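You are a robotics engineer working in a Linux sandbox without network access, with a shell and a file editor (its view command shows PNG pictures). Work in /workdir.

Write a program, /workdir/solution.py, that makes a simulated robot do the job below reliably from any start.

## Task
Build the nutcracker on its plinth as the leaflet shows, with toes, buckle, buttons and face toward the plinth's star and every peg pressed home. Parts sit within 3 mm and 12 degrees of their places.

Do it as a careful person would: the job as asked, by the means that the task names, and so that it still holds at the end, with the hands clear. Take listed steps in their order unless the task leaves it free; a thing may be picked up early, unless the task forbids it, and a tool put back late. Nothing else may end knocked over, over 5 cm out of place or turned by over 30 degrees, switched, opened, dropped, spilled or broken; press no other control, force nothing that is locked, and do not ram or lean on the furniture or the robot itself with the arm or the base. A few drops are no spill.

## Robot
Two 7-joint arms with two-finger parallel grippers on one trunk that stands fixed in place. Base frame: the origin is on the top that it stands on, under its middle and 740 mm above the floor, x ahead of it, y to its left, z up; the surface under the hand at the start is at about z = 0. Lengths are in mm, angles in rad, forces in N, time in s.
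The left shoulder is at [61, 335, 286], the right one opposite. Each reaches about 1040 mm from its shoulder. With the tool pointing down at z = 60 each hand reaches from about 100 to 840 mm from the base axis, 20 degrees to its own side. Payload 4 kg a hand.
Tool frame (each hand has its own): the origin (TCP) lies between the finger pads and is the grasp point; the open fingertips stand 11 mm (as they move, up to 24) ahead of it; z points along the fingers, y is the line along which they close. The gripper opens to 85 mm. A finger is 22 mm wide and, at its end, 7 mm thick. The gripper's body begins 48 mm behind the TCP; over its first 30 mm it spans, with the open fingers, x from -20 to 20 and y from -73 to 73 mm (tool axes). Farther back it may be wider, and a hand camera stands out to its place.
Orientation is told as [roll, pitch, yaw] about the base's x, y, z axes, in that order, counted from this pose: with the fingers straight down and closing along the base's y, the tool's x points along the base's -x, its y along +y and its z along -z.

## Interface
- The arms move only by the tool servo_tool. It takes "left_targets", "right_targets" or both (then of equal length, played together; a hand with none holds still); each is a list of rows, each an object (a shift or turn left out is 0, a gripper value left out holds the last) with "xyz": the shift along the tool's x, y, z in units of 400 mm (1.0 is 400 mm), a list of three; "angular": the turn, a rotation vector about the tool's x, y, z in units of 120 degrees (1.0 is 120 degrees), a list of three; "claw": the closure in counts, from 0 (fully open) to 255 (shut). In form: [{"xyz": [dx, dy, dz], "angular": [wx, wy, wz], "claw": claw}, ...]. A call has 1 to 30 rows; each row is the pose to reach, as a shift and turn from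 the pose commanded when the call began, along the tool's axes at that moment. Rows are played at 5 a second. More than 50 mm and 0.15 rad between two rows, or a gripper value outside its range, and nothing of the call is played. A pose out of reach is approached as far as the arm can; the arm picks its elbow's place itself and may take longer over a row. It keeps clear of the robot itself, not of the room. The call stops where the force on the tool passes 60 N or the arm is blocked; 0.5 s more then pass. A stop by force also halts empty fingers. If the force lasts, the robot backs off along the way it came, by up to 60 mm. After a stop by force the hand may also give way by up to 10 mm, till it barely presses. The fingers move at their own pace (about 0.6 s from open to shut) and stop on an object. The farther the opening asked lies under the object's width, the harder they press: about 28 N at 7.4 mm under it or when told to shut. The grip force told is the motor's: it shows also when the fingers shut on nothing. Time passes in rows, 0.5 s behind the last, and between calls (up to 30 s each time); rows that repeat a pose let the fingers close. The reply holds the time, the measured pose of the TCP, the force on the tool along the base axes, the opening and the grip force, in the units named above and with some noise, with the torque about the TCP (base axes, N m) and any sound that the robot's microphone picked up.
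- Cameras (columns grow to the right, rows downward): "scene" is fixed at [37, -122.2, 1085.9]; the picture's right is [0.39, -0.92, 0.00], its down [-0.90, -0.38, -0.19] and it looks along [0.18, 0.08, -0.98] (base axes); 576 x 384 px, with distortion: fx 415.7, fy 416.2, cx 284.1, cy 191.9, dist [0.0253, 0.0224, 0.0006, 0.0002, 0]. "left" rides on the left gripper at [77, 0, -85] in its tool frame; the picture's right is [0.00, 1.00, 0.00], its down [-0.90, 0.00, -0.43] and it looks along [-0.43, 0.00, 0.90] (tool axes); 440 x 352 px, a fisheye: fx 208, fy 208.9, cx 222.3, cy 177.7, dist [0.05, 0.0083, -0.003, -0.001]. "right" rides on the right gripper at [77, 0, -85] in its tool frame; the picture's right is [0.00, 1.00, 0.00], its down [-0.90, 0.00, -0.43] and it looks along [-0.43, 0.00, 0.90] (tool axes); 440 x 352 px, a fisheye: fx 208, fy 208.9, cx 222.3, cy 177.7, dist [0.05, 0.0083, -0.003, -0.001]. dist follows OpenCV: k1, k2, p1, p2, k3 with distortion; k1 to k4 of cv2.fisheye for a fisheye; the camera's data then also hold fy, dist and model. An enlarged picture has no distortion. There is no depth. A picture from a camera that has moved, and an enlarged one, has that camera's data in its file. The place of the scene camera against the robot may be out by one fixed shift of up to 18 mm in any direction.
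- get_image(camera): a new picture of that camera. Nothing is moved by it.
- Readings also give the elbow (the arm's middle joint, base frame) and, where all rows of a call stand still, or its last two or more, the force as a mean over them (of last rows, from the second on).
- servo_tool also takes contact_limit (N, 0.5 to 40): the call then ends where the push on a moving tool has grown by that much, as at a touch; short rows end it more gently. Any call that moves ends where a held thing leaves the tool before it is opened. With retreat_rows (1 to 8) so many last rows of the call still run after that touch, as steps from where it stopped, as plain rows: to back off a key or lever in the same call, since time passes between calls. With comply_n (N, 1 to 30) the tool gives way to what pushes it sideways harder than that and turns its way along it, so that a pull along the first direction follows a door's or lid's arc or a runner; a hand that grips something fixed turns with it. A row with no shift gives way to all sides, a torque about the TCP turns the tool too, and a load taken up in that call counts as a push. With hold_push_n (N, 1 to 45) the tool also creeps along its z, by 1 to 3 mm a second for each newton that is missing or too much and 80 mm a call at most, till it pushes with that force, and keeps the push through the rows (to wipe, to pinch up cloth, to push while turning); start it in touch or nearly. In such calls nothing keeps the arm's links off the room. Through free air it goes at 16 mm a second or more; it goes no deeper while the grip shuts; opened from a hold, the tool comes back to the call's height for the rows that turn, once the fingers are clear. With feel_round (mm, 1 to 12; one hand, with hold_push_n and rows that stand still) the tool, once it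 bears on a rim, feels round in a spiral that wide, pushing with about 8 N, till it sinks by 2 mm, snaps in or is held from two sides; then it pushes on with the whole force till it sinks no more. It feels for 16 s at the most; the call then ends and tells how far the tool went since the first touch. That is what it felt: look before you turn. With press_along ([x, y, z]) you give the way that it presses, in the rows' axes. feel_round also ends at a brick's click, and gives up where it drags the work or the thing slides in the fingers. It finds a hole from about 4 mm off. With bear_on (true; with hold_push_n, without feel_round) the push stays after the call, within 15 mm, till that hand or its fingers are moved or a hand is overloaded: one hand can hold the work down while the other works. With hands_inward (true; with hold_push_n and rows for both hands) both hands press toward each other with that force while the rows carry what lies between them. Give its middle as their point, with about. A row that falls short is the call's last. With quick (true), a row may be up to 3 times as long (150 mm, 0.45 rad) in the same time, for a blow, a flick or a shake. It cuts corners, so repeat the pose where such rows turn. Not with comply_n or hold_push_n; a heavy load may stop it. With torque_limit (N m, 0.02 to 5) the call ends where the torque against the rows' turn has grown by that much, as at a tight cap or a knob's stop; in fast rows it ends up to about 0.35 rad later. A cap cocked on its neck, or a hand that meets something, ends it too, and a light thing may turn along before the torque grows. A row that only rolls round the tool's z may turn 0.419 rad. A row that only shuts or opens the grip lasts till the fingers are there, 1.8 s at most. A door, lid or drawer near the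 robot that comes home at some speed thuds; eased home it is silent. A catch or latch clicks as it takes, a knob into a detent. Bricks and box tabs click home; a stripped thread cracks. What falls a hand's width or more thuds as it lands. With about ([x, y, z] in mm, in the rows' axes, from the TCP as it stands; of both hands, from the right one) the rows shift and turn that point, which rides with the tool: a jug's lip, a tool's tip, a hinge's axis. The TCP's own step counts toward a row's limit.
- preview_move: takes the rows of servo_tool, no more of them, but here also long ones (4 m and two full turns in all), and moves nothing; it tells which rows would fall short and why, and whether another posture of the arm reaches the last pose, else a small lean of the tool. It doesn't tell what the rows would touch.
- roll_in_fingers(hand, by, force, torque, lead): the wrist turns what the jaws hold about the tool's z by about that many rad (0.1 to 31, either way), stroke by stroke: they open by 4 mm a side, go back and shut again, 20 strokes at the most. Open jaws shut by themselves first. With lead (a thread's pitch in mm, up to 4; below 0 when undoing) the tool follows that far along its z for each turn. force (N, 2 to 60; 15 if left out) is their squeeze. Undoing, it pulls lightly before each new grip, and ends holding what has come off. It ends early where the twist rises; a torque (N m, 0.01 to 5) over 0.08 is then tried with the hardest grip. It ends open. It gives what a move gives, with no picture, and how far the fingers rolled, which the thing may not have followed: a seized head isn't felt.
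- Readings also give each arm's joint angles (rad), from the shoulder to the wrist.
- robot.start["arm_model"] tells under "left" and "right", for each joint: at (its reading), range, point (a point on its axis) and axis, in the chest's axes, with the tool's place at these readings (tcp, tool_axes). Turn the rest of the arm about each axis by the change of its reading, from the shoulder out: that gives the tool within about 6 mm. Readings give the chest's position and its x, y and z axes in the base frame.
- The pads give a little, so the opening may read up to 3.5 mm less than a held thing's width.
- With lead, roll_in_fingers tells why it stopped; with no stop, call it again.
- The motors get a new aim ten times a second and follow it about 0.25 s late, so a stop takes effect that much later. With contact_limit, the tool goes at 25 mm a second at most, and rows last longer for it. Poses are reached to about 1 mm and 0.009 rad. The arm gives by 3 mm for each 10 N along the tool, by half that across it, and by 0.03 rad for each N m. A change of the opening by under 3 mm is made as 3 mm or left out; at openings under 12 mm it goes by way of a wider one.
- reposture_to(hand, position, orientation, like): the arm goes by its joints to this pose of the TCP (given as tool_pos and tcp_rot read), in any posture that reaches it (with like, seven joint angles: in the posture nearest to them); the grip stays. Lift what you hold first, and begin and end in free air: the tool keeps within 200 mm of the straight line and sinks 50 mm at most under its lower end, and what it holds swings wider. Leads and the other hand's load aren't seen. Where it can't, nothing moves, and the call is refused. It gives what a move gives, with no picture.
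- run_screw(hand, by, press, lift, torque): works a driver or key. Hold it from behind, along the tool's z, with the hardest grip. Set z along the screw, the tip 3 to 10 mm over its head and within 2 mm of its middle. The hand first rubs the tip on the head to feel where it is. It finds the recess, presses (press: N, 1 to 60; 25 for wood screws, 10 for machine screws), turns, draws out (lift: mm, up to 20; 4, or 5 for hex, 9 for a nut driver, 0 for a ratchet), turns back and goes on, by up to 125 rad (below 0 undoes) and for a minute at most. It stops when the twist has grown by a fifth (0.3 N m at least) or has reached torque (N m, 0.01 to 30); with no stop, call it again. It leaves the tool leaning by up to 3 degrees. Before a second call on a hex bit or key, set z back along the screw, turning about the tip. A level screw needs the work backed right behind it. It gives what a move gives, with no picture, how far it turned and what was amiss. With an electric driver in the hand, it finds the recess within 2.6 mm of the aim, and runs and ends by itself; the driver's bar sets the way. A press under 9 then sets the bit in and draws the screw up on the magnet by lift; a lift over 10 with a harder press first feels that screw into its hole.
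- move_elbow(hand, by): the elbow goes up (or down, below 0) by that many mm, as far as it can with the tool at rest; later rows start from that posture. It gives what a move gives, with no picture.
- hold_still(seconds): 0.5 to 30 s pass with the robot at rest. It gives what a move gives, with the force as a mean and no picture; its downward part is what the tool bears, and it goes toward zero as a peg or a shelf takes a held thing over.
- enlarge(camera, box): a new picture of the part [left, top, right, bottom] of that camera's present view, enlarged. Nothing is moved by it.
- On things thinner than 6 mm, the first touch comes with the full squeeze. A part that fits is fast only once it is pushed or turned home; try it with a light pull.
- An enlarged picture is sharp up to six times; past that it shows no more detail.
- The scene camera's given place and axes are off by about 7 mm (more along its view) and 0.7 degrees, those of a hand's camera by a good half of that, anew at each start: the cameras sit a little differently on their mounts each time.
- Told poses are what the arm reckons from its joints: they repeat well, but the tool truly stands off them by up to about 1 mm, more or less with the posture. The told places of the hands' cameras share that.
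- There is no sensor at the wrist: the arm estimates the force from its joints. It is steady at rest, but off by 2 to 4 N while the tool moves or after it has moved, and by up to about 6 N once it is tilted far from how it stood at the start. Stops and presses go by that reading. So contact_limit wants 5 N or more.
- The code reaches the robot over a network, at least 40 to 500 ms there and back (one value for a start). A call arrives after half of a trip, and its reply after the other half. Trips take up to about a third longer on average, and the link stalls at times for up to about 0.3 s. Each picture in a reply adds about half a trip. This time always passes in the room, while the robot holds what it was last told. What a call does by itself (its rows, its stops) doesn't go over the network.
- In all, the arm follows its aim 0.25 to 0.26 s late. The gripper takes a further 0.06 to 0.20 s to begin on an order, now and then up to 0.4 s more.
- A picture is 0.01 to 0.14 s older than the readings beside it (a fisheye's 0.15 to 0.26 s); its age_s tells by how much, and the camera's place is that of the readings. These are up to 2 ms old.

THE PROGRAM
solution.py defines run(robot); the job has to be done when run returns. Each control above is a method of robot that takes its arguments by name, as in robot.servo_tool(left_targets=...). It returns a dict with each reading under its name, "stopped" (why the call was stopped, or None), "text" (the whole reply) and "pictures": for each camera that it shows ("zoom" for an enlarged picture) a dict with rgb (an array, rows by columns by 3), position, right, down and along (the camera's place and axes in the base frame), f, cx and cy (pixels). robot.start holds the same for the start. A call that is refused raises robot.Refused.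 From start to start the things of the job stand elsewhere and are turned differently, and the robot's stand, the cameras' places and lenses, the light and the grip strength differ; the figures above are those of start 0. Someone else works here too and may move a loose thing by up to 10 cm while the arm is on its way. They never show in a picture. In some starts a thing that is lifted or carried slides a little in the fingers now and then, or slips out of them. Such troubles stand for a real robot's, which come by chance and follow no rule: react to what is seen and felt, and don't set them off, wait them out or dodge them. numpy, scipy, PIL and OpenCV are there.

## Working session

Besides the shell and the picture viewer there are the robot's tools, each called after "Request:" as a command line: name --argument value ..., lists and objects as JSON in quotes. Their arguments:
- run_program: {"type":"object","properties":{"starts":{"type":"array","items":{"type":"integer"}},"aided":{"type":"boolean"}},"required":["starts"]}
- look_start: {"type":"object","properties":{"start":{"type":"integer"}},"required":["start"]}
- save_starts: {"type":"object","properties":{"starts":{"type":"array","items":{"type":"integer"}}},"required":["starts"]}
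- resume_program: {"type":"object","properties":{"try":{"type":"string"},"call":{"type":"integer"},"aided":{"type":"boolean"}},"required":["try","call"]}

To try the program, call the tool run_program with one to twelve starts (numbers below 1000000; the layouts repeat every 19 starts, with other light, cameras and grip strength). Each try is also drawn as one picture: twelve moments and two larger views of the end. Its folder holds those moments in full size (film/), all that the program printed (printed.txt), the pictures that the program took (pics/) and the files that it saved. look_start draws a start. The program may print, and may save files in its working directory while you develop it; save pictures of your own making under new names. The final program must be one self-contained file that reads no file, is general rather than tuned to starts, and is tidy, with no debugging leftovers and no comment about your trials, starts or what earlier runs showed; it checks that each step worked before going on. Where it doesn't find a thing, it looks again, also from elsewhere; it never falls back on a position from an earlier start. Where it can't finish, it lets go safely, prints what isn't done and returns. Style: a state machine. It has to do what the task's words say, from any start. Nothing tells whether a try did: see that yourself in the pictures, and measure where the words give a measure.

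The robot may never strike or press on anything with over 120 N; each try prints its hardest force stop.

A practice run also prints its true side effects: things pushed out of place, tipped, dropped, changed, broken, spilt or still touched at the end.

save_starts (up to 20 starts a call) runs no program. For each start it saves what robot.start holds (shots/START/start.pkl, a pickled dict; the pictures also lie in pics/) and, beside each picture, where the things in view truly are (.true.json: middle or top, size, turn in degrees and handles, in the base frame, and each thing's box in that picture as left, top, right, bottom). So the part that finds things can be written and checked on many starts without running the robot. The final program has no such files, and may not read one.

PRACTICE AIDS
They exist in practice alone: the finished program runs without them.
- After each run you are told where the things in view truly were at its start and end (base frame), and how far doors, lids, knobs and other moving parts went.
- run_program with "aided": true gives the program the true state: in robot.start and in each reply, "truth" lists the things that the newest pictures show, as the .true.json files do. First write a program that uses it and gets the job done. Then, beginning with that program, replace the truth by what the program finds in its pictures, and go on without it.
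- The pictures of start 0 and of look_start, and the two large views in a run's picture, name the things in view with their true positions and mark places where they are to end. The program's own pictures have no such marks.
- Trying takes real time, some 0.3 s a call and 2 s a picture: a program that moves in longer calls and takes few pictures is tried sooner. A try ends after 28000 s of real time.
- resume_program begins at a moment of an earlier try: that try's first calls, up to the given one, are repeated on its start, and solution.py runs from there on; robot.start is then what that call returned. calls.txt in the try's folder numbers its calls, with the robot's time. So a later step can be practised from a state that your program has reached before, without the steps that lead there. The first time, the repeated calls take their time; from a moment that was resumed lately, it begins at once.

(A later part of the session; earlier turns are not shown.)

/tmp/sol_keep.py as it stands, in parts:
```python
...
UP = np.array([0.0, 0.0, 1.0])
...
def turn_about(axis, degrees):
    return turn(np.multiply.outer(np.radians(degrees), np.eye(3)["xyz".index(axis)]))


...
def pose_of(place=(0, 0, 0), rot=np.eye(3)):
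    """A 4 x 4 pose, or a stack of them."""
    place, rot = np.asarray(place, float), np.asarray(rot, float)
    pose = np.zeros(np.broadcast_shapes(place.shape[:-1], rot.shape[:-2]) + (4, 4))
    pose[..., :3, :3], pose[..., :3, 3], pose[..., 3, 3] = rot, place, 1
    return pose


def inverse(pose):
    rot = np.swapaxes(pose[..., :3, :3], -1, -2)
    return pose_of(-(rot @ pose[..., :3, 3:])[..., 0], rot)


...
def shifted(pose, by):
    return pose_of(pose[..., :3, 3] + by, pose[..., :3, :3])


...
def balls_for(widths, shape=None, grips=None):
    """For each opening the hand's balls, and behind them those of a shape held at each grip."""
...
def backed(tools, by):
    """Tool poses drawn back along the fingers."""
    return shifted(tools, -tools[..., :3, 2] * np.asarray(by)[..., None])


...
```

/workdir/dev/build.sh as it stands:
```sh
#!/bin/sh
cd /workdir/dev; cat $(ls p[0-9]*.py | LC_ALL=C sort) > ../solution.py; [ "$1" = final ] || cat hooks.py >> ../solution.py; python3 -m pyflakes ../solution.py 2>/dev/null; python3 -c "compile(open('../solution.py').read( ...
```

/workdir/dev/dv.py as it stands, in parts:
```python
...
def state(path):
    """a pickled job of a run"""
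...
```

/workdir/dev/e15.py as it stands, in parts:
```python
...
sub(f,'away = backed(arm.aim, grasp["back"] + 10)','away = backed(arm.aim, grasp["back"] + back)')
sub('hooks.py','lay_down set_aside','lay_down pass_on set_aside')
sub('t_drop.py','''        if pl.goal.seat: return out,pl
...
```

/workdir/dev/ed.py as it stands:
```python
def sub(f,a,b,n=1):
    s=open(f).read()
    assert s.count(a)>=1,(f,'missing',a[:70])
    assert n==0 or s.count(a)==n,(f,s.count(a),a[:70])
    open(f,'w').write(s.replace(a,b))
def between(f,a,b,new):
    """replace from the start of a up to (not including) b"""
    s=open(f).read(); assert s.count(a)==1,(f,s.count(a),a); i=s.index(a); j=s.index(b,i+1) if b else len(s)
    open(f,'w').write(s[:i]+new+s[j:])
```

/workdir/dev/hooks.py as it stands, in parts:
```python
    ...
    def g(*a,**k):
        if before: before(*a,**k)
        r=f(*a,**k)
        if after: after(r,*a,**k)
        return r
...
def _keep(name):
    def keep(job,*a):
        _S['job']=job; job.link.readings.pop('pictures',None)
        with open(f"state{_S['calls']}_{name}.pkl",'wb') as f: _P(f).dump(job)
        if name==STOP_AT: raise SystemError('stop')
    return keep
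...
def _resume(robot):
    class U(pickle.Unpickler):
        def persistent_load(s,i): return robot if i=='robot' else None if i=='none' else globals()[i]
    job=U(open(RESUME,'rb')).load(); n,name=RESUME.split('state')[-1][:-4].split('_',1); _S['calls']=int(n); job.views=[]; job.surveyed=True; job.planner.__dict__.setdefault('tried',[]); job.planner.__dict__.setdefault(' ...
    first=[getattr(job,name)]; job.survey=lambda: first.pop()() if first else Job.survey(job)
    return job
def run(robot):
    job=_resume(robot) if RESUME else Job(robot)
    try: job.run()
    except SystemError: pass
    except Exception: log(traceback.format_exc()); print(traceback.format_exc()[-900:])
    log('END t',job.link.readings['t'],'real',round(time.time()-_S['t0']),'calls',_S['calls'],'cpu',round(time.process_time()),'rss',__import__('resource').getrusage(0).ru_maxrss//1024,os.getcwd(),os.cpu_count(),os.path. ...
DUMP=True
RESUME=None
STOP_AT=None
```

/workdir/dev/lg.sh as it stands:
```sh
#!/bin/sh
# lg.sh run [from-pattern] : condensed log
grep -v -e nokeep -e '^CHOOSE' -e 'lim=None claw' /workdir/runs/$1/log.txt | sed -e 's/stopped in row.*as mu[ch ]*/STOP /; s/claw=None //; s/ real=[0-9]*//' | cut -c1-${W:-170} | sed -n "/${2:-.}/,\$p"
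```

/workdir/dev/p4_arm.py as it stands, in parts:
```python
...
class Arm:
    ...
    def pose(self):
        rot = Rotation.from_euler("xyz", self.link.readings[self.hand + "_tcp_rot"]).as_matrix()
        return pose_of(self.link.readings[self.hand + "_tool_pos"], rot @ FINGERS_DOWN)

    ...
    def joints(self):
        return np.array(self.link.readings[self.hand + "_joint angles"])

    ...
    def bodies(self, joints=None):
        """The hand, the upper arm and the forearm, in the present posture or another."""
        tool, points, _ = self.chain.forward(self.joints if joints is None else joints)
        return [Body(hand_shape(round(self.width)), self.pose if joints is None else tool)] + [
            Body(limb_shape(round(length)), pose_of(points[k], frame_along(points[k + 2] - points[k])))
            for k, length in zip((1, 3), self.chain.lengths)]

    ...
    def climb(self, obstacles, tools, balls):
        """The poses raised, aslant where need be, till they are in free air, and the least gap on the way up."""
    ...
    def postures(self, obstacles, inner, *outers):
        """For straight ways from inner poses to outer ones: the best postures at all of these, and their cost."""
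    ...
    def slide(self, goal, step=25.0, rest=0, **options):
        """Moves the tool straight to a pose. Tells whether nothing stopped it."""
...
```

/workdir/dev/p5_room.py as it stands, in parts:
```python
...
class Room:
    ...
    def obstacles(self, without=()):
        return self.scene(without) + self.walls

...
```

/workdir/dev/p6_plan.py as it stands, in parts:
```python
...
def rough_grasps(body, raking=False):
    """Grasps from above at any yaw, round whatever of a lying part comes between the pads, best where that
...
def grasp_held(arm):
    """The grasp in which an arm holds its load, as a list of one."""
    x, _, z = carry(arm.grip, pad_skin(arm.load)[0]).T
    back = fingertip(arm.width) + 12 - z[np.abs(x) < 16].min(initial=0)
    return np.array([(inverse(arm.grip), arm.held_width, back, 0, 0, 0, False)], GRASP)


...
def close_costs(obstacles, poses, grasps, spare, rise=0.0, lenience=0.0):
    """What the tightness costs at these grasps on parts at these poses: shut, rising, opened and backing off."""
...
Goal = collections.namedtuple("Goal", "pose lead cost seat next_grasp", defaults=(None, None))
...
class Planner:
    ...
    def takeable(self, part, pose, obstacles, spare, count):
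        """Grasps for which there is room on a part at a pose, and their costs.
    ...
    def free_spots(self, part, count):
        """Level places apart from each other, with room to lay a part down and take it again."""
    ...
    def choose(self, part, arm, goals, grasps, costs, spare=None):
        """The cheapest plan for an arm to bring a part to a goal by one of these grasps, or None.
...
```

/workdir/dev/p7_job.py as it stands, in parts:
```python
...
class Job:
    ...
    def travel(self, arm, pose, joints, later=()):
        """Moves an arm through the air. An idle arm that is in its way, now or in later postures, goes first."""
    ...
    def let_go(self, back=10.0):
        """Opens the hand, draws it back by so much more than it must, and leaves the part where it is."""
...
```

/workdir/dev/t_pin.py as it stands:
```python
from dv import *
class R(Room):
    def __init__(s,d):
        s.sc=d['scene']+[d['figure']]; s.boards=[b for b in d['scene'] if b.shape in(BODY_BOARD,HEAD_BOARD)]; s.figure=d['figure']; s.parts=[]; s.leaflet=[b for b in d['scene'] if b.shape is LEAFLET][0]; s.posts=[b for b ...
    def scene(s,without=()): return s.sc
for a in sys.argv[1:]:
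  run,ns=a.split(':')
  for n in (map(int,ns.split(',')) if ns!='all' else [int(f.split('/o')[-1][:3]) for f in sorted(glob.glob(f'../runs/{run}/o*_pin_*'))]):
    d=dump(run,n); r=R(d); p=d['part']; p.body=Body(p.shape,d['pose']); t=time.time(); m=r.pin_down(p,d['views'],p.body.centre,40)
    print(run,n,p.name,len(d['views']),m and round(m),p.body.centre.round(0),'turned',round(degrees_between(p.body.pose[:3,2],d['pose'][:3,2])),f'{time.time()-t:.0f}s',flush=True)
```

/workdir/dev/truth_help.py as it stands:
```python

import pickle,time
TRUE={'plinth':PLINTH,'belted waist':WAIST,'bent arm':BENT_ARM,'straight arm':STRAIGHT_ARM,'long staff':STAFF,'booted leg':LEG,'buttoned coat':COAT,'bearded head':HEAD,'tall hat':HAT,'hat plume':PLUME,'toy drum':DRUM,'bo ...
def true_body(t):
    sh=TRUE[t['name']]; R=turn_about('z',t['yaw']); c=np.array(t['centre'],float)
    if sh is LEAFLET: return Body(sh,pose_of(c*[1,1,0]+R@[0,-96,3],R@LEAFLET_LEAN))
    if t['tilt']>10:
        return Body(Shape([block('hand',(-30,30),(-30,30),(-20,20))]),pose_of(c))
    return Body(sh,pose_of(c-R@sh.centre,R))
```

Request:
resume_program --try "026_start59" --call 187

```text
start 59: the program ran to its end; ended at 538 s after 75 calls; force stops 0; side effects: none; picture: runs/027_start59/film.png
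truly, at the start (base frame, mm): plinth middle [202.0, 107.0, 12.0], turned 125.0 degrees; belted waist middle [275.0, 378.0, 28.0], turned 13.0 degrees; bent arm middle [326.0, -150.0, 54.0], turned -93.0 degrees; straight arm middle [336.0, -217.0, 49.0], turned -93.0 degrees; long staff middle [331.0, -324.0, 96.0], turned -93.0 degrees; booted leg middle [38.0, 467.0, 10.0], turned -46.0 degrees; booted leg middle [209.0, 385.0, 46.0], turned -90.0 degrees; buttoned coat middle [325.0, 281.0, 34.0], turned -90.0 degrees; bearded head middle [351.0, 553.0, 17.0], turned 176.0 degrees; tall hat middle [136.0, -177.0, 20.0], turned 84.0 degrees; hat plume middle [145.0, -279.0, 8.0], turned -36.0 degrees; toy drum middle [216.0, -213.0, 23.0], turned -93.0 degrees; nutcracker leaflet middle [519.0, 118.0, 133.0], turned -90.0 degrees; body board middle [275.0, 350.0, 8.0], turned -90.0 degrees; head board middle [275.0, -226.0, 37.0], turned -93.0 degrees
truly, at the end (base frame, mm): plinth middle [202.0, 107.0, 12.0], turned 125.0 degrees; belted waist middle [275.0, 378.0, 28.0], turned 13.0 degrees; bent arm middle [326.0, -150.0, 54.0], turned -93.0 degrees; straight arm middle [336.0, -217.0, 49.0], turned -93.0 degrees; long staff middle [331.0, -324.0, 96.0], turned -93.0 degrees; booted leg middle [204.0, 93.0, 55.0], turned 122.0 degrees; booted leg middle [190.0, 114.0, 55.0], turned 123.0 degrees; buttoned coat middle [325.0, 281.0, 34.0], turned -90.0 degrees; bearded head middle [351.0, 553.0, 17.0], turned 176.0 degrees; tall hat middle [136.0, -177.0, 20.0], turned 84.0 degrees; hat plume middle [145.0, -279.0, 8.0], turned -36.0 degrees; toy drum middle [216.0, -213.0, 23.0], turned -93.0 degrees; body board middle [275.0, 350.0, 8.0], turned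 -90.0 degrees; nutcracker leaflet middle [519.0, 118.0, 133.0], turned -90.0 degrees; head board middle [275.0, -226.0, 37.0], turned -93.0 degrees
```

```bash
cd /workdir/dev; W=170 ./lg.sh 027_start59
```

```text
PICK second leg #187 t=382
   plan l c=12.6 g=2.5 w=33+13.0 as=0 at=[20.6 -3.2  3. ] lean 1/40 [320. -15. 170.]
   follow o001 first 0.73/2.7 moved [0.6 0.7]
INSPECT second leg #198 t=422
   follow o002 first 0.83/2.6 moved [0.8 2.7]
CARRY second leg #200 t=423
   plan l c=9.2 g=0.0 w=34+None as=0 at=[20.4 -4.   2.1] lean -1/39 [320. -15. 170.]
PASS_ON second leg #208 t=450
   follow o003 first 0.62/1.8 best[0] 0.62/1.8 moved [1.5 2.5]
INSPECT second leg #221 t=481
   follow o004 first 0.47/-0.1 best[0] 0.47/-0.1 moved [0.8 0.5]
CARRY second leg #223 t=483
   plan r c=1.2 g=0.0 w=23+None as=0 at=[ 1.6 -0.1 52.4] lean -1/15 (-13, 12, 24)
ALIGN second leg #229 t=500
   gauge o005 off [ 0.8  1.  96.6] 0.6 fig [ 0.6  0.1 -0.3] first 0.70/0.6 best[2] 0.69/0.7 moved [1.6 0.7]
   gauge o006 off [ 0.5 -0.9 21.8] 0.2 fig [-0.1 -0.3  0.5] first 0.63/1.3 best[3] 0.63/1.3 moved [0.5 0.4]
INSERT second leg #238 t=511
    #240 r lim=7 w=21.8 F=[-2.6 -0.7  0.8] off=[-0.1  0.1  6. ] STOP 
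    push #240 6.0/1 6.0/3 6.0/5 5.7/9 5.5/11 5.0/13 4.9/13 4.6/16 4.0/18 3.7/19 3.0/20 1.9/20 0.3/20 -0.0/21 -3.9/16snap side [0.9 0.1] F [-4.3 -0.4 15.5]
VERIFY second leg #259 t=536
   gauge o007 off [-0.1  0.5  0.3] 1.5 fig [-0.3 -0.2  0.2] first 0.63/2.0 best[0] 0.63/2.0 moved [5.2 2.2]
END t 537.1 real 459 calls 262 cpu 24 rss 166 /workdir/runs/027_start59 2 True
```

View /workdir/runs/027_start59/film.png

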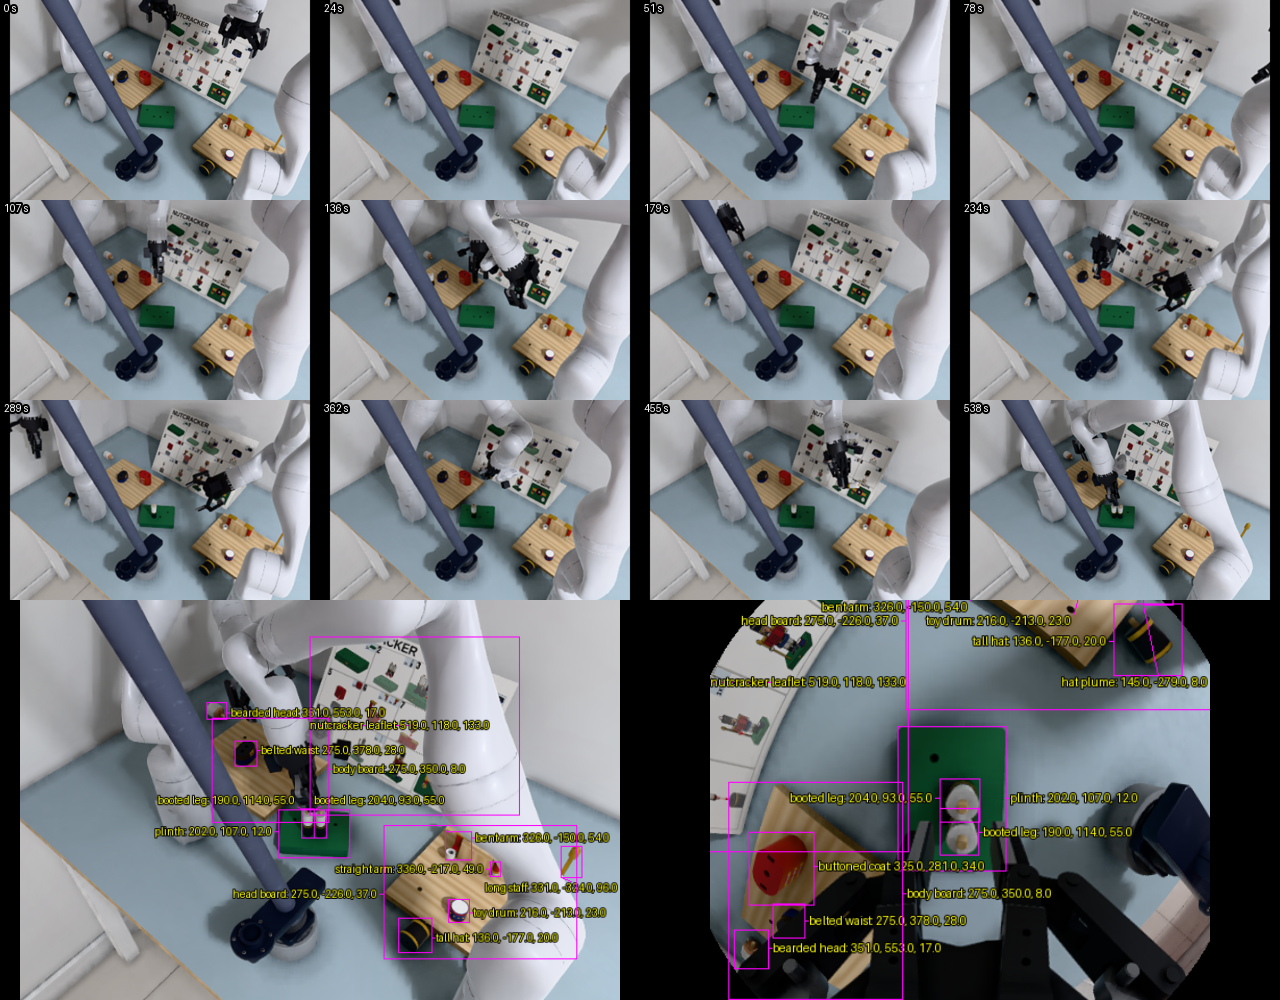

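```bash
cd /workdir/dev; grep -n "straight arm\|^END" ../runs/026_start57/log.txt | cut -c1-100; grep -h "^END" ../runs/026_start5*/log.txt; ls ../runs/026_start57/*carry*; python3 - <<'E'
from ed import *
sub('hooks.py',"first=[getattr(job,name)]","first=[(lambda: _drop(job)) if FORCE else getattr(job,name)]")
sub('hooks.py',"def run(robot):",'''def _drop(job):
    arm=job.arm; spot=job.planner.free_spots(job.part,3)[0]
    goals=[Goal(pose_of(spot+UP*30,s@turn_about('x',FORCE)),UP,0.0) for s in turn_about('z',np.arange(0,360,30))]
    plan=job.planner.choose(job.part,arm,[g._replace(pose=shifted(g.pose,UP*40)) for g in goals],grasp_held(arm),np.zeros(1))
    job.travel(arm,plan.place.loaded,plan.place.joints[1],plan.place.joints)
    arm.slide(shifted(arm.aim,-UP*400),5,contact_limit=7); job.let_go(); return job.locate
def run(robot):''')
sub('hooks.py',"RESUME=None\n","RESUME=None\nFORCE=None\n")
E
```

```text
6:   first leg [188.7 388.5  14.4] tilt 85; second leg [306.2 268.6  45.8] tilt 1; drum [ 317.2 -316
115:LOCATE straight arm #370 t=662 real=599
117:PICK straight arm #376 t=672 real=608
122:INSPECT straight arm #387 t=699 real=629
124:CARRY straight arm #389 t=700 real=630
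127:ALIGN straight arm #396 t=720 real=651
130:INSERT straight arm #405 t=730 real=662
134:VERIFY straight arm #414 t=742 real=680
136:CHOOSE straight arm #417 t=744 real=682
276:END t 1444.7 real 1455 calls 777 cpu 114 rss 224 /workdir/runs/026_start57 2 True
END t 1444.7 real 1455 calls 777 cpu 114 rss 224 /workdir/runs/026_start57 2 True
END t 1365.6 real 1393 calls 790 cpu 131 rss 244 /workdir/runs/026_start58 2 True
END t 1340.7 real 1127 calls 597 cpu 113 rss 216 /workdir/runs/026_start59 2 True
../runs/026_start57/state101_carry.pkl
../runs/026_start57/state170_carry.pkl
../runs/026_start57/state232_carry.pkl
../runs/026_start57/state290_carry.pkl
../runs/026_start57/state337_carry.pkl
../runs/026_start57/state389_carry.pkl
../runs/026_start57/state439_carry.pkl
../runs/026_start57/state482_carry.pkl
../runs/026_start57/state508_carry.pkl
../runs/026_start57/state574_carry.pkl
../runs/026_start57/state637_carry.pkl
../runs/026_start57/state677_carry.pkl
../runs/026_start57/state730_carry.pkl
```

```bash
cd /workdir/dev; ./build.sh; sed -i "s#^RESUME=None#RESUME='/workdir/runs/026_start57/state389_carry.pkl'#; s#^STOP_AT=None#STOP_AT='choose'#; s#^FORCE=None#FORCE=30#" ../solution.py; tail -4 ../solution.py
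```

```text
2640 ../solution.py
DUMP=True
RESUME='/workdir/runs/026_start57/state389_carry.pkl'
FORCE=30
STOP_AT='choose'
```

Request:
resume_program --try "026_start57" --call 389

```text
start 57: the program ran to its end; ended at 738 s after 10 calls; force stops 0; side effects: nutcracker straight arm is still touched; picture: runs/028_start57/film.png
truly, at the start (base frame, mm): plinth middle [317.0, -23.0, 12.0], turned -45.0 degrees; belted waist middle [345.0, 176.0, 28.0], turned -42.0 degrees; bent arm middle [419.0, -241.0, 54.0], turned -87.0 degrees; straight arm middle [437.0, -308.0, 49.0], turned -87.0 degrees; long staff middle [443.0, -414.0, 96.0], turned -87.0 degrees; booted leg middle [190.0, 389.0, 10.0], turned 97.0 degrees; booted leg middle [306.0, 267.0, 46.0], turned -95.0 degrees; buttoned coat middle [413.0, 155.0, 34.0], turned -95.0 degrees; bearded head middle [468.0, 414.0, 17.0], turned 161.0 degrees; tall hat middle [154.0, -191.0, 20.0], turned -118.0 degrees; hat plume middle [215.0, -328.0, 8.0], turned -118.0 degrees; toy drum middle [317.0, -316.0, 23.0], turned -87.0 degrees; head board middle [378.0, -323.0, 37.0], turned -87.0 degrees; nutcracker leaflet middle [621.0, -4.0, 133.0], turned -90.0 degrees; body board middle [369.0, 227.0, 8.0], turned -95.0 degrees
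truly, at the end (base frame, mm): plinth middle [317.0, -23.0, 12.0], turned -45.0 degrees; belted waist middle [325.0, -14.0, 99.0], turned -45.0 degrees; bent arm middle [419.0, -241.0, 54.0], turned -87.0 degrees; straight arm middle [377.0, 141.0, 43.0], turned -90.0 degrees; long staff middle [443.0, -414.0, 96.0], turned -87.0 degrees; booted leg middle [312.0, -9.0, 55.0], turned -43.0 degrees; booted leg middle [331.0, -27.0, 55.0], turned -44.0 degrees; buttoned coat middle [325.0, -15.0, 131.0], turned -45.0 degrees; bearded head middle [468.0, 414.0, 17.0], turned 161.0 degrees; tall hat middle [154.0, -191.0, 20.0], turned -118.0 degrees; hat plume middle [215.0, -328.0, 8.0], turned -118.0 degrees; toy drum middle [332.0, -69.0, 32.0], turned 14.0 degrees; body board middle [369.0, 227.0, 8.0], turned -95.0 degrees; nutcracker leaflet middle [621.0, -4.0, 133.0], turned -90.0 degrees
23, in <lambda>
    first=[(lambda: _drop(job)) if FORCE else getattr(job,name)]; job.survey=lambda: first.pop()() if first else Job.survey(job)
                    ~~~~~^^^^^
  File "solution.py", line 2630, in _drop
    arm.slide(shifted(arm.aim,-UP*400),5,contact_limit=7); job.let_go(); return job.locate
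    ~~~~~~~~~^^^^^^^^^^^^^^^^^^^^^^^^^^^^^^^^^^^^^^^^^^^^
  File "solution.py", line 1161, in slide
    if self.play(nudged(start, twist * shares[:, None], start[:3, 3]), **options):
       ~~~~~~~~~^^^^^^^^^^^^^^^^^^^^^^^^^^^^^^^^^^^^^^^^^^^^^^^^^^^^^^^^^^^^^^^^^
  File "solution.py", line 1148, in play
    reply = self.link.call("servo_tool", **{self.hand + "_targets": rows}, **limits)
  File "solution.py", line 2551, in call
    j=_S['job']; a=[a for a in j.arms if a.hand==h][0]; off=''
                               ^^^^^^
AttributeError: 'NoneType' object has no attribute 'arms'
```

```bash
cd /workdir/dev; W=170 ./lg.sh $(ls ../runs | tail -1)
```

```text
Traceback (most recent call last):
  File "solution.py", line 2633, in run
    try: job.run()
         ~~~~~~~^^
  File "solution.py", line 2037, in run
    state = state()
  File "solution.py", line 2623, in <lambda>
    first=[(lambda: _drop(job)) if FORCE else getattr(job,name)]; job.survey=lambda: first.pop()() if first else Job.survey(job)
                                                                                     ~~~~~~~~~~~^^
  File "solution.py", line 2623, in <lambda>
    first=[(lambda: _drop(job)) if FORCE else getattr(job,name)]; job.survey=lambda: first.pop()() if first else Job.survey(job)
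                    ~~~~~^^^^^
  File "solution.py", line 2630, in _drop
    arm.slide(shifted(arm.aim,-UP*400),5,contact_limit=7); job.let_go(); return job.locate
    ~~~~~~~~~^^^^^^^^^^^^^^^^^^^^^^^^^^^^^^^^^^^^^^^^^^^^
  File "solution.py", line 1161, in slide
    if self.play(nudged(start, twist * shares[:, None], start[:3, 3]), **options):
       ~~~~~~~~~^^^^^^^^^^^^^^^^^^^^^^^^^^^^^^^^^^^^^^^^^^^^^^^^^^^^^^^^^^^^^^^^^
  File "solution.py", line 1148, in play
    reply = self.link.call("servo_tool", **{self.hand + "_targets": rows}, **limits)
  File "solution.py", line 2551, in call
    j=_S['job']; a=[a for a in j.arms if a.hand==h][0]; off=''
                               ^^^^^^
AttributeError: 'NoneType' object has no attribute 'arms'

END t 737.9 real 604 calls 399 cpu 2 rss 109 /workdir/runs/028_start57 2 True
```

```bash
cd /workdir/dev; sed -i 's#^    arm=job.arm; spot=#    _S["job"]=job; arm=job.arm; spot=#' hooks.py; ./build.sh; sed -i "s#^RESUME=None#RESUME='/workdir/runs/026_start57/state389_carry.pkl'#; s#^STOP_AT=None#STOP_AT='choose'#; s#^FORCE=None#FORCE=30#" ../solution.py; tail -4 ../solution.py
```

```text
2640 ../solution.py
DUMP=True
RESUME='/workdir/runs/026_start57/state389_carry.pkl'
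FORCE=30
STOP_AT='choose'
```

Request:
resume_program --try "026_start57" --call 389

```text
start 57: the program ran to its end; ended at 727 s after 7 calls; force stops 0; side effects: none; picture: runs/029_start57/film.png
truly, at the start (base frame, mm): plinth middle [317.0, -23.0, 12.0], turned -45.0 degrees; belted waist middle [345.0, 176.0, 28.0], turned -42.0 degrees; bent arm middle [419.0, -241.0, 54.0], turned -87.0 degrees; straight arm middle [437.0, -308.0, 49.0], turned -87.0 degrees; long staff middle [443.0, -414.0, 96.0], turned -87.0 degrees; booted leg middle [190.0, 389.0, 10.0], turned 97.0 degrees; booted leg middle [306.0, 267.0, 46.0], turned -95.0 degrees; buttoned coat middle [413.0, 155.0, 34.0], turned -95.0 degrees; bearded head middle [468.0, 414.0, 17.0], turned 161.0 degrees; tall hat middle [154.0, -191.0, 20.0], turned -118.0 degrees; hat plume middle [215.0, -328.0, 8.0], turned -118.0 degrees; toy drum middle [317.0, -316.0, 23.0], turned -87.0 degrees; head board middle [378.0, -323.0, 37.0], turned -87.0 degrees; nutcracker leaflet middle [621.0, -4.0, 133.0], turned -90.0 degrees; body board middle [369.0, 227.0, 8.0], turned -95.0 degrees
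truly, at the end (base frame, mm): plinth middle [317.0, -23.0, 12.0], turned -45.0 degrees; belted waist middle [325.0, -14.0, 99.0], turned -45.0 degrees; bent arm middle [419.0, -241.0, 54.0], turned -87.0 degrees; straight arm middle [390.0, 80.0, 28.0], turned 11.0 degrees; long staff middle [443.0, -414.0, 96.0], turned -87.0 degrees; booted leg middle [312.0, -9.0, 55.0], turned -43.0 degrees; booted leg middle [331.0, -27.0, 55.0], turned -44.0 degrees; buttoned coat middle [325.0, -15.0, 131.0], turned -45.0 degrees; bearded head middle [468.0, 414.0, 17.0], turned 161.0 degrees; tall hat middle [154.0, -191.0, 20.0], turned -118.0 degrees; hat plume middle [215.0, -328.0, 8.0], turned -118.0 degrees; toy drum middle [332.0, -69.0, 32.0], turned 14.0 degrees; nutcracker leaflet middle [621.0, -4.0, 133.0], turned -90.0 degrees; body board middle [369.0, 227.0, 8.0], turned -95.0 degrees; head board middle [378.0, -322.0, 37.0], turned -87.0 degrees
straight arm: stopped in row 17 (right hand): the held thing left the tool; the commanded pose is now the measured one
```

```bash
cd /workdir/dev; W=170 ./lg.sh $(ls ../runs | tail -1)
```

```text
RECOVER straight arm #396 t=727 stopped in row 17 (right hand): the held thing left the tool; the commanded pose is now the measured one
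END t 727.3 real 27 calls 396 cpu 1 rss 109 /workdir/runs/029_start57 2 True
```

```bash
cd /workdir/dev; sed -i "s#if name==STOP_AT: raise#if name==STOP_AT and (name!='choose' or job.part.home): raise#" hooks.py; ./build.sh; sed -i "s#^RESUME=None#RESUME='/workdir/runs/026_start57/state389_carry.pkl'#; s#^STOP_AT=None#STOP_AT='choose'#; s#^FORCE=None#FORCE=30#" ../solution.py; tail -4 ../solution.py
```

```text
2640 ../solution.py
DUMP=True
RESUME='/workdir/runs/026_start57/state389_carry.pkl'
FORCE=30
STOP_AT='choose'
```

Request:
resume_program --try "026_start57" --call 389

```text
start 57: the program ran to its end; ended at 850 s after 66 calls; force stops 0; side effects: none; picture: runs/030_start57/film.png
truly, at the start (base frame, mm): plinth middle [317.0, -23.0, 12.0], turned -45.0 degrees; belted waist middle [345.0, 176.0, 28.0], turned -42.0 degrees; bent arm middle [419.0, -241.0, 54.0], turned -87.0 degrees; straight arm middle [437.0, -308.0, 49.0], turned -87.0 degrees; long staff middle [443.0, -414.0, 96.0], turned -87.0 degrees; booted leg middle [190.0, 389.0, 10.0], turned 97.0 degrees; booted leg middle [306.0, 267.0, 46.0], turned -95.0 degrees; buttoned coat middle [413.0, 155.0, 34.0], turned -95.0 degrees; bearded head middle [468.0, 414.0, 17.0], turned 161.0 degrees; tall hat middle [154.0, -191.0, 20.0], turned -118.0 degrees; hat plume middle [215.0, -328.0, 8.0], turned -118.0 degrees; toy drum middle [317.0, -316.0, 23.0], turned -87.0 degrees; head board middle [378.0, -323.0, 37.0], turned -87.0 degrees; nutcracker leaflet middle [621.0, -4.0, 133.0], turned -90.0 degrees; body board middle [369.0, 227.0, 8.0], turned -95.0 degrees
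truly, at the end (base frame, mm): plinth middle [317.0, -23.0, 12.0], turned -45.0 degrees; belted waist middle [325.0, -14.0, 99.0], turned -45.0 degrees; bent arm middle [419.0, -241.0, 54.0], turned -87.0 degrees; straight arm middle [348.0, -37.0, 136.0], turned -45.0 degrees; long staff middle [443.0, -414.0, 96.0], turned -87.0 degrees; booted leg middle [312.0, -9.0, 55.0], turned -43.0 degrees; booted leg middle [331.0, -27.0, 55.0], turned -44.0 degrees; buttoned coat middle [325.0, -15.0, 131.0], turned -45.0 degrees; bearded head middle [468.0, 414.0, 17.0], turned 161.0 degrees; tall hat middle [154.0, -191.0, 20.0], turned -118.0 degrees; hat plume middle [215.0, -328.0, 8.0], turned -118.0 degrees; toy drum middle [332.0, -69.0, 32.0], turned 14.0 degrees; body board middle [369.0, 227.0, 8.0], turned -95.0 degrees; nutcracker leaflet middle [621.0, -4.0, 133.0], turned -90.0 degrees; head board middle [378.0, -322.0, 37.0], turned -87.0 degrees
```

```bash
cd /workdir/dev; W=170 ./lg.sh $(ls ../runs | tail -1)
```

```text
    #399 r lim=7 w=17.6 F=[-2.7  1.3  2.1] off=[-110.2  143.1  -97.1] STOP 
LOCATE straight arm #402 t=742
   pin o001 12273.0 [366.8 146.1  23.1] tilt 71 first 0.81/2.3 best[0] 0.81/2.3
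PICK straight arm #412 t=764
   plan r c=5.2 g=2.3 w=18+13.0 as=0 at=[29.3  0.  16.6] lean 26/45 (23, 12, 160)
   follow o002 first 0.90/2.6 moved [2.  1.3]
INSPECT straight arm #424 t=794
   follow o003 first 0.88/2.2 moved [0.7 0.7]
CARRY straight arm #426 t=795
   plan r c=0.9 g=0.0 w=19+None as=0 at=[29.2 -0.1 16.6] lean -1/45 (23, 12, 160)
ALIGN straight arm #435 t=826
   gauge o004 off [ 1.9  0.9 82.5] 1.8 fig [-0.9 -1.3  0.7] first 0.85/0.9 moved [0.3 1.1]
   gauge o005 off [ 3.3  0.5 23.5] 0.4 fig [ 0.3 -0.2 -0.2] first 0.77/1.0 moved [0.8 0.7]
INSERT straight arm #444 t=836
    #446 r lim=7 w=18.0 F=[-1.   1.4  2.3] off=[-0.4  0.   0. ]  
    push #446 -0.1/5 0.0/8 side [-0.3  0.1] F [-0.7  0.   7.6]
VERIFY straight arm #452 t=848
   gauge o006 off [0.4 0.1 0.4] 2.1 fig [-0.5 -0.   0.1] first 0.70/1.5 best[0] 0.70/1.5 moved [0.5 2.3]
END t 848.8 real 154 calls 455 cpu 9 rss 189 /workdir/runs/030_start57 2 True
```

```bash
cd /workdir/dev; sed -i "s#shifted(g.pose,UP\*40)#shifted(g.pose,UP*70)#" hooks.py; ./build.sh; sed -i "s#^RESUME=None#RESUME='/workdir/runs/026_start57/state389_carry.pkl'#; s#^STOP_AT=None#STOP_AT='choose'#; s#^FORCE=None#FORCE=58#" ../solution.py; tail -4 ../solution.py
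```

```text
2640 ../solution.py
DUMP=True
RESUME='/workdir/runs/026_start57/state389_carry.pkl'
FORCE=58
STOP_AT='choose'
```

Request:
resume_program --try "026_start57" --call 389

```text
start 57: the program ran to its end; ended at 886 s after 84 calls; force stops 0; side effects: none; picture: runs/031_start57/film.png
truly, at the start (base frame, mm): plinth middle [317.0, -23.0, 12.0], turned -45.0 degrees; belted waist middle [345.0, 176.0, 28.0], turned -42.0 degrees; bent arm middle [419.0, -241.0, 54.0], turned -87.0 degrees; straight arm middle [437.0, -308.0, 49.0], turned -87.0 degrees; long staff middle [443.0, -414.0, 96.0], turned -87.0 degrees; booted leg middle [190.0, 389.0, 10.0], turned 97.0 degrees; booted leg middle [306.0, 267.0, 46.0], turned -95.0 degrees; buttoned coat middle [413.0, 155.0, 34.0], turned -95.0 degrees; bearded head middle [468.0, 414.0, 17.0], turned 161.0 degrees; tall hat middle [154.0, -191.0, 20.0], turned -118.0 degrees; hat plume middle [215.0, -328.0, 8.0], turned -118.0 degrees; toy drum middle [317.0, -316.0, 23.0], turned -87.0 degrees; head board middle [378.0, -323.0, 37.0], turned -87.0 degrees; nutcracker leaflet middle [621.0, -4.0, 133.0], turned -90.0 degrees; body board middle [369.0, 227.0, 8.0], turned -95.0 degrees
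truly, at the end (base frame, mm): plinth middle [317.0, -23.0, 12.0], turned -45.0 degrees; belted waist middle [325.0, -14.0, 99.0], turned -45.0 degrees; bent arm middle [419.0, -241.0, 54.0], turned -87.0 degrees; straight arm middle [348.0, -37.0, 136.0], turned -45.0 degrees; long staff middle [443.0, -414.0, 96.0], turned -87.0 degrees; booted leg middle [312.0, -9.0, 55.0], turned -43.0 degrees; booted leg middle [331.0, -27.0, 55.0], turned -44.0 degrees; buttoned coat middle [326.0, -14.0, 131.0], turned -45.0 degrees; bearded head middle [468.0, 414.0, 17.0], turned 161.0 degrees; tall hat middle [154.0, -191.0, 20.0], turned -118.0 degrees; hat plume middle [215.0, -328.0, 8.0], turned -118.0 degrees; toy drum middle [332.0, -69.0, 32.0], turned 14.0 degrees; nutcracker leaflet middle [621.0, -4.0, 133.0], turned -90.0 degrees; head board middle [378.0, -322.0, 37.0], turned -87.0 degrees; body board middle [369.0, 227.0, 8.0], turned -95.0 degrees
```

```bash
cd /workdir/dev; W=170 ./lg.sh $(ls ../runs | tail -1)
```

```text
    #402 r lim=7 w=17.6 F=[-2.8  0.8  2.3] off=[-111.1  143.8 -114. ] STOP 
LOCATE straight arm #405 t=752
   pin o001 12706.0 [355.2 166.8  22.5] tilt 71 first 0.80/2.5 best[0] 0.80/2.5
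PICK straight arm #419 t=783
   plan r c=5.1 g=2.2 w=18+13.0 as=0 at=[29.4 -0.2 16.6] lean 26/45 (23, 12, 160)
   follow o002 first 0.91/2.6 moved [1.7 0.9]
INSPECT straight arm #433 t=818
   follow o003 first 0.92/2.3 moved [0.3 0.5]
CARRY straight arm #435 t=819
   plan r c=0.9 g=0.0 w=19+None as=0 at=[29.5 -0.3 16.7] lean -1/45 (23, 12, 160)
ALIGN straight arm #452 t=862
   gauge o004 off [ 2.4  1.2 83. ] 1.1 fig [-0.3 -1.2  0.5] first 0.81/0.8 moved [0.4 1.1]
   gauge o005 off [ 3.3 -0.2 23.1] 0.3 fig [-0.  -0.2 -0.2] first 0.78/0.4 moved [0.6 0.5]
INSERT straight arm #461 t=872
    #463 r lim=7 w=18.0 F=[-0.6  0.1  2.5] off=[-0.3  0.3  0.3]  
    push #463 0.3/5 0.3/7 0.3/9 side [-0.5  0.5] F [ 0.2 -1.6  9. ]
VERIFY straight arm #470 t=884
   gauge o006 off [0.3 0.4 0.3] 2.3 fig [-0.  -0.3 -0.1] first 0.77/1.3 moved [0.5 2.5]
END t 885.2 real 193 calls 473 cpu 14 rss 184 /workdir/runs/031_start57 2 True
```

```bash
cd /workdir/dev; sed -i "s#^FORCE=58#FORCE=-88#" ../solution.py; tail -4 ../solution.py
```

```text
DUMP=True
RESUME='/workdir/runs/026_start57/state389_carry.pkl'
FORCE=-88
STOP_AT='choose'
```

Request:
resume_program --try "026_start57" --call 389

```text
start 57: the program ran to its end; ended at 986 s after 118 calls; force stops 0; side effects: none; picture: runs/032_start57/film.png
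truly, at the start (base frame, mm): plinth middle [317.0, -23.0, 12.0], turned -45.0 degrees; belted waist middle [345.0, 176.0, 28.0], turned -42.0 degrees; bent arm middle [419.0, -241.0, 54.0], turned -87.0 degrees; straight arm middle [437.0, -308.0, 49.0], turned -87.0 degrees; long staff middle [443.0, -414.0, 96.0], turned -87.0 degrees; booted leg middle [190.0, 389.0, 10.0], turned 97.0 degrees; booted leg middle [306.0, 267.0, 46.0], turned -95.0 degrees; buttoned coat middle [413.0, 155.0, 34.0], turned -95.0 degrees; bearded head middle [468.0, 414.0, 17.0], turned 161.0 degrees; tall hat middle [154.0, -191.0, 20.0], turned -118.0 degrees; hat plume middle [215.0, -328.0, 8.0], turned -118.0 degrees; toy drum middle [317.0, -316.0, 23.0], turned -87.0 degrees; head board middle [378.0, -323.0, 37.0], turned -87.0 degrees; nutcracker leaflet middle [621.0, -4.0, 133.0], turned -90.0 degrees; body board middle [369.0, 227.0, 8.0], turned -95.0 degrees
truly, at the end (base frame, mm): plinth middle [317.0, -23.0, 12.0], turned -45.0 degrees; belted waist middle [325.0, -14.0, 99.0], turned -45.0 degrees; bent arm middle [419.0, -241.0, 54.0], turned -87.0 degrees; straight arm middle [348.0, -37.0, 136.0], turned -45.0 degrees; long staff middle [443.0, -414.0, 96.0], turned -87.0 degrees; booted leg middle [312.0, -9.0, 55.0], turned -43.0 degrees; booted leg middle [331.0, -27.0, 55.0], turned -44.0 degrees; buttoned coat middle [326.0, -14.0, 131.0], turned -45.0 degrees; bearded head middle [468.0, 414.0, 17.0], turned 161.0 degrees; tall hat middle [154.0, -191.0, 20.0], turned -118.0 degrees; hat plume middle [215.0, -328.0, 8.0], turned -118.0 degrees; toy drum middle [332.0, -69.0, 32.0], turned 14.0 degrees; body board middle [369.0, 227.0, 8.0],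 turned -95.0 degrees; nutcracker leaflet middle [621.0, -4.0, 133.0], turned -90.0 degrees; head board middle [378.0, -322.0, 37.0], turned -87.0 degrees
straight arm: it has moved
```

```bash
cd /workdir/dev; W=170 ./lg.sh $(ls ../runs | tail -1)
```

```text
    #406 r lim=7 w=17.6 F=[-5.5  4.2  4.6] off=[-110.8  143.4  -84.8] STOP 
LOCATE straight arm #409 t=770
   pin o001 11811.0 [384.  148.5  22.3] tilt 88 first 0.78/2.6 best[0] 0.78/2.6
PICK straight arm #416 t=783
   plan l c=14.5 g=3.1 w=15+13.0 as=0 at=[ 18.   21.9 -33. ] lean 2/30 [395. 255. 185.]
   follow o002 first 0.03/-2.7 best[1] 0.00/0.0 moved None
RECOVER straight arm #429 t=834 it has moved
LOCATE straight arm #430 t=836
   pin o003 11244.0 [370.2 213.9  23. ] tilt 88 first 0.77/2.3 best[0] 0.77/2.3
PICK straight arm #437 t=848
   plan l c=14.9 g=2.2 w=15+13.0 as=0 at=[ 18.   19.6 -33. ] lean 2/27 [350. 255. 185.]
   follow o004 first 0.81/2.6 moved [0.8 0.8]
INSPECT straight arm #447 t=877
   follow o005 first 0.79/2.6 moved [1.  0.4]
CARRY straight arm #449 t=878
   plan l c=10.0 g=0.0 w=17+None as=0 at=[ 18.1  19.4 -33.5] lean -1/31 [425. 225. 185.]
PASS_ON straight arm #455 t=893
   follow o006 first 0.78/1.2 moved [1.3 1.8]
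INSPECT straight arm #467 t=920
   follow o007 first 0.69/0.3 best[0] 0.69/0.3 moved [1.9 1.4]
CARRY straight arm #469 t=922
   plan r c=0.4 g=0.0 w=19+None as=0 at=[18.   0.1  9.2] lean -1/14 (23, 12, 160)
ALIGN straight arm #486 t=961
   gauge o008 off [ 2.   1.4 82.2] 0.9 fig [ 0.1 -1.6  0.1] first 0.71/1.2 moved [0.4 0.5]
   gauge o009 off [ 3.6  0.4 22.5] 0.9 fig [-0.3  0.1  0.8] first 0.76/1.4 moved [1.1 0.8]
INSERT straight arm #495 t=972
    #497 r lim=7 w=17.6 F=[0.  0.8 2.2] off=[0.1 0.3 0.2]  
    push #497 0.2/4 0.1/6 0.1/8 side [0.1 0.7] F [-0.3 -0.3  7.8]
VERIFY straight arm #504 t=984
   gauge o010 off [0.1 0.3 0.4] 2.0 fig [-1.   0.8  0.1] first 0.81/2.2 moved [1.1 2.6]
END t 984.8 real 289 calls 507 cpu 42 rss 193 /workdir/runs/032_start57 2 True
```

```bash
cd /workdir/dev; cat > t.py <<'E'
from dv import *
job=state('023_start44/state992_pick.pkl'); part=job.part; P=job.planner; arms=job.arms; room=job.room; P.tried=[]
print(room.extent,part.body.centre,part.body.pose[:3,2])
obst=room.obstacles([part.body])
for raking in (False,True):
    g=rough_grasps(part.body,raking); g=g[g['width']<76]
    c=close_costs(obst,part.body.pose,g,9); print(raking,len(g),np.isfinite(c).sum())
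    g=g[np.isfinite(c)]
    for a in arms[1:]:
        if len(g):
            inner=part.body.pose@g['tool']; around=obst+a.other.bodies(a.other.parked[1])
            lo,lg=a.climb(around,inner,balls_for(g['width'],part.shape,inverse(g['tool'])))
            em,eg=a.climb(around,backed(inner,g['back']+10),balls_for(g['width']+9))
            print(lg,eg,a.postures(around,inner)[1],a.postures(around,inner,lo,em)[1],inner[:,:3,2])
g,c=P.takeable(part,part.body.pose,obst,9,4000); print(len(g))
E
python3 t.py; ls ../runs/023_start44/o*plume* | tail -3
```

```text
[[ -50.  715.]
 [-705.  565.]] [ 688.54 -664.53    6.87] [0.55 0.83 0.06]
False 1014 0
True 1639 0
0
../runs/023_start44/o097_pin_plume.jpg
../runs/023_start44/o098_pin_plume.jpg
../runs/023_start44/o099_pin_plume.jpg
```

```bash
cd /workdir/dev; cat t_stock.py t_bt.py; W=190 ./lg.sh 023_start51 | grep -n "drum\|^   \[" | head -24; ls ../runs/023_start51/stock* ../runs/023_start45/stock*;  W=190 ./lg.sh 023_start45 "LOCATE staff" | head -20
```

```text
exec(open('dv.py').read())
def check(job,n):
    T=truth(n); out=[]
    for p in job.room.parts:
        ts=[t for t in T if TRUE[t['name']] is p.shape]
        if not p.body: out.append(f'{p.name} NONE'); continue
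        e=min(np.linalg.norm(p.body.centre-t['centre']) for t in ts)
        if e>5: out.append(f'{p.name} {e:.0f} {p.body.centre.round()}')
    return out
if __name__=='__main__':
  for r in sys.argv[1:]:
    n=int(r.split('start')[1]); job=state(os.path.relpath(sorted(glob.glob(f'/workdir/runs/{r}/stock*.pkl'),key=os.path.getmtime)[0],'/workdir/runs')); t=time.time()
    Q={}; f=Room.find_part
    def g(s,part,*a,**k):
        x=f(s,part,*a,**k); Q[part.name]=x[2]; return x
    Room.find_part=g; job.room.find_parts(job.views,job.room.parts); Room.find_part=f
    print(r,len(job.views),check(job,n),' '.join(f'{Q[p.name]:.1f}' for p in job.room.parts),f'{time.time()-t:.0f}s')
exec(open('t_pin.py').read().split('for a in sys.argv')[0])
d=dump('020_start27',76); r=R(d); p=d['part']; p.body=Body(p.shape,pose_of((365,71,8))); t=time.time()
T=r.best_trial(p,d['views'][:1],np.array([365,71,8.]),125,.5); print(T.body.centre,T.share,time.time()-t)
5:   [ -50.  765. -705.  565.] figure [336.5 -77.    0.1] [array([375.7, 200.2,   7.6]), array([ 397.7, -374.8,   36.5])]
6:   first leg [232.9 123.4  10.3] tilt 87; second leg [309.3 235.7  45.3] tilt 1; drum [508.3 456.   14.3] tilt 45; waist [347.7 164.1  26.9] tilt 2; coat [426.  131.2  33.9] tilt 1; straight
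43:LOCATE drum #189 t=287
45:RECOVER drum #197 t=302 it is not where it was seen
46:SURVEY drum #197 t=302
47:TAKE_STOCK drum #232 t=366
48:   [ -50.  765. -705.  565.] figure [336.1 -77.5   0. ] [array([375.1, 200.8,   7.7]), array([ 396.4, -374.7,   36.2])]
49:   drum [ 749.1 -415.2   14.3] tilt 49; waist [347.5 163.7  26.7] tilt 1; coat [426.7 131.8  34.1] tilt 1; straight arm [ 457.9 -365.6   48.8] tilt 1; bent arm [ 446.4 -298.2   55. ] tilt 1;
50:LOCATE drum #247 t=393
52:RECOVER drum #257 t=421 it is not where it was seen
53:SURVEY drum #257 t=421
54:TAKE_STOCK drum #292 t=484
55:   [ -50.  765. -705.  565.] figure [336.6 -77.4  -0.1] [array([375.2, 200.9,   7.4]), array([ 396.9, -376.1,   36. ])]
56:   drum [ 205.1 -376.4   17.6] tilt 3; waist [346.4 162.6  28. ] tilt 4; coat [425.8 131.1  34.6] tilt 1; straight arm [ 457.1 -365.8   49.7] tilt 1; bent arm [ 446.4 -298.7   55.4] tilt 0; 
57:LOCATE drum #309 t=515
59:PICK drum #316 t=534
62:INSPECT drum #326 t=556
64:CARRY drum #328 t=557
67:RECOVER drum #333 t=569 stopped (right hand): the held thing left the tool; the commanded pose is now the measured one
68:LOCATE drum #333 t=569
69:RECOVER drum #336 t=573 it is not where it was seen
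70:SURVEY drum #336 t=573
71:TAKE_STOCK drum #372 t=637
72:   [ -50.  765. -705.  565.] figure [336.4 -77.2   0. ] [array([375.4, 199.8,   7.6]), array([ 397.1, -375.8,   36. ])]
../runs/023_start45/stock69.pkl
../runs/023_start45/stock758.pkl
../runs/023_start45/stock807.pkl
../runs/023_start51/stock247.pkl
../runs/023_start51/stock309.pkl
../runs/023_start51/stock394.pkl
../runs/023_start51/stock74.pkl
LOCATE staff #697 t=1321
   pin o071 None [ 459.1 -403.6   26.8] tilt 98 
RECOVER staff #706 t=1341 it is not where it was seen
SURVEY staff #706 t=1341
TAKE_STOCK staff #742 t=1419
   [ -50.  715. -715.  565.] figure [368.4 -91.6  -0. ] [array([325.3, 194.5,   7.9]), array([ 325. , -370.5,   36.6])]
   staff None
LOCATE staff #758 t=1454
RECOVER staff #758 t=1454 it was not found
SURVEY staff #758 t=1454
TAKE_STOCK staff #789 t=1515
   [ -50.  715. -715.  565.] figure [368.5 -91.1   0. ] [array([325.4, 194.5,   7.8]), array([ 324.9, -370.8,   36.5])]
   staff [ 384.1 -465.5   96.7] tilt 0
LOCATE staff #807 t=1553
   pin o078 7999.0 [ 384.4 -465.5   95.8] tilt 0 first 0.89/2.2 best[0] 0.89/2.2
PICK staff #814 t=1566
   plan r c=1.7 g=1.5 w=14+13.0 as=0 at=[  0.    6.  169.3] lean 0/0 (-41, -15, 24)
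   follow o079 first 0.67/1.3 best[1] 0.66/1.9 moved [1.1 0.3]
INSPECT staff #824 t=1588
   follow o080 first 0.67/1.5 best[2] 0.63/1.7 moved [0.7 0.2]
```

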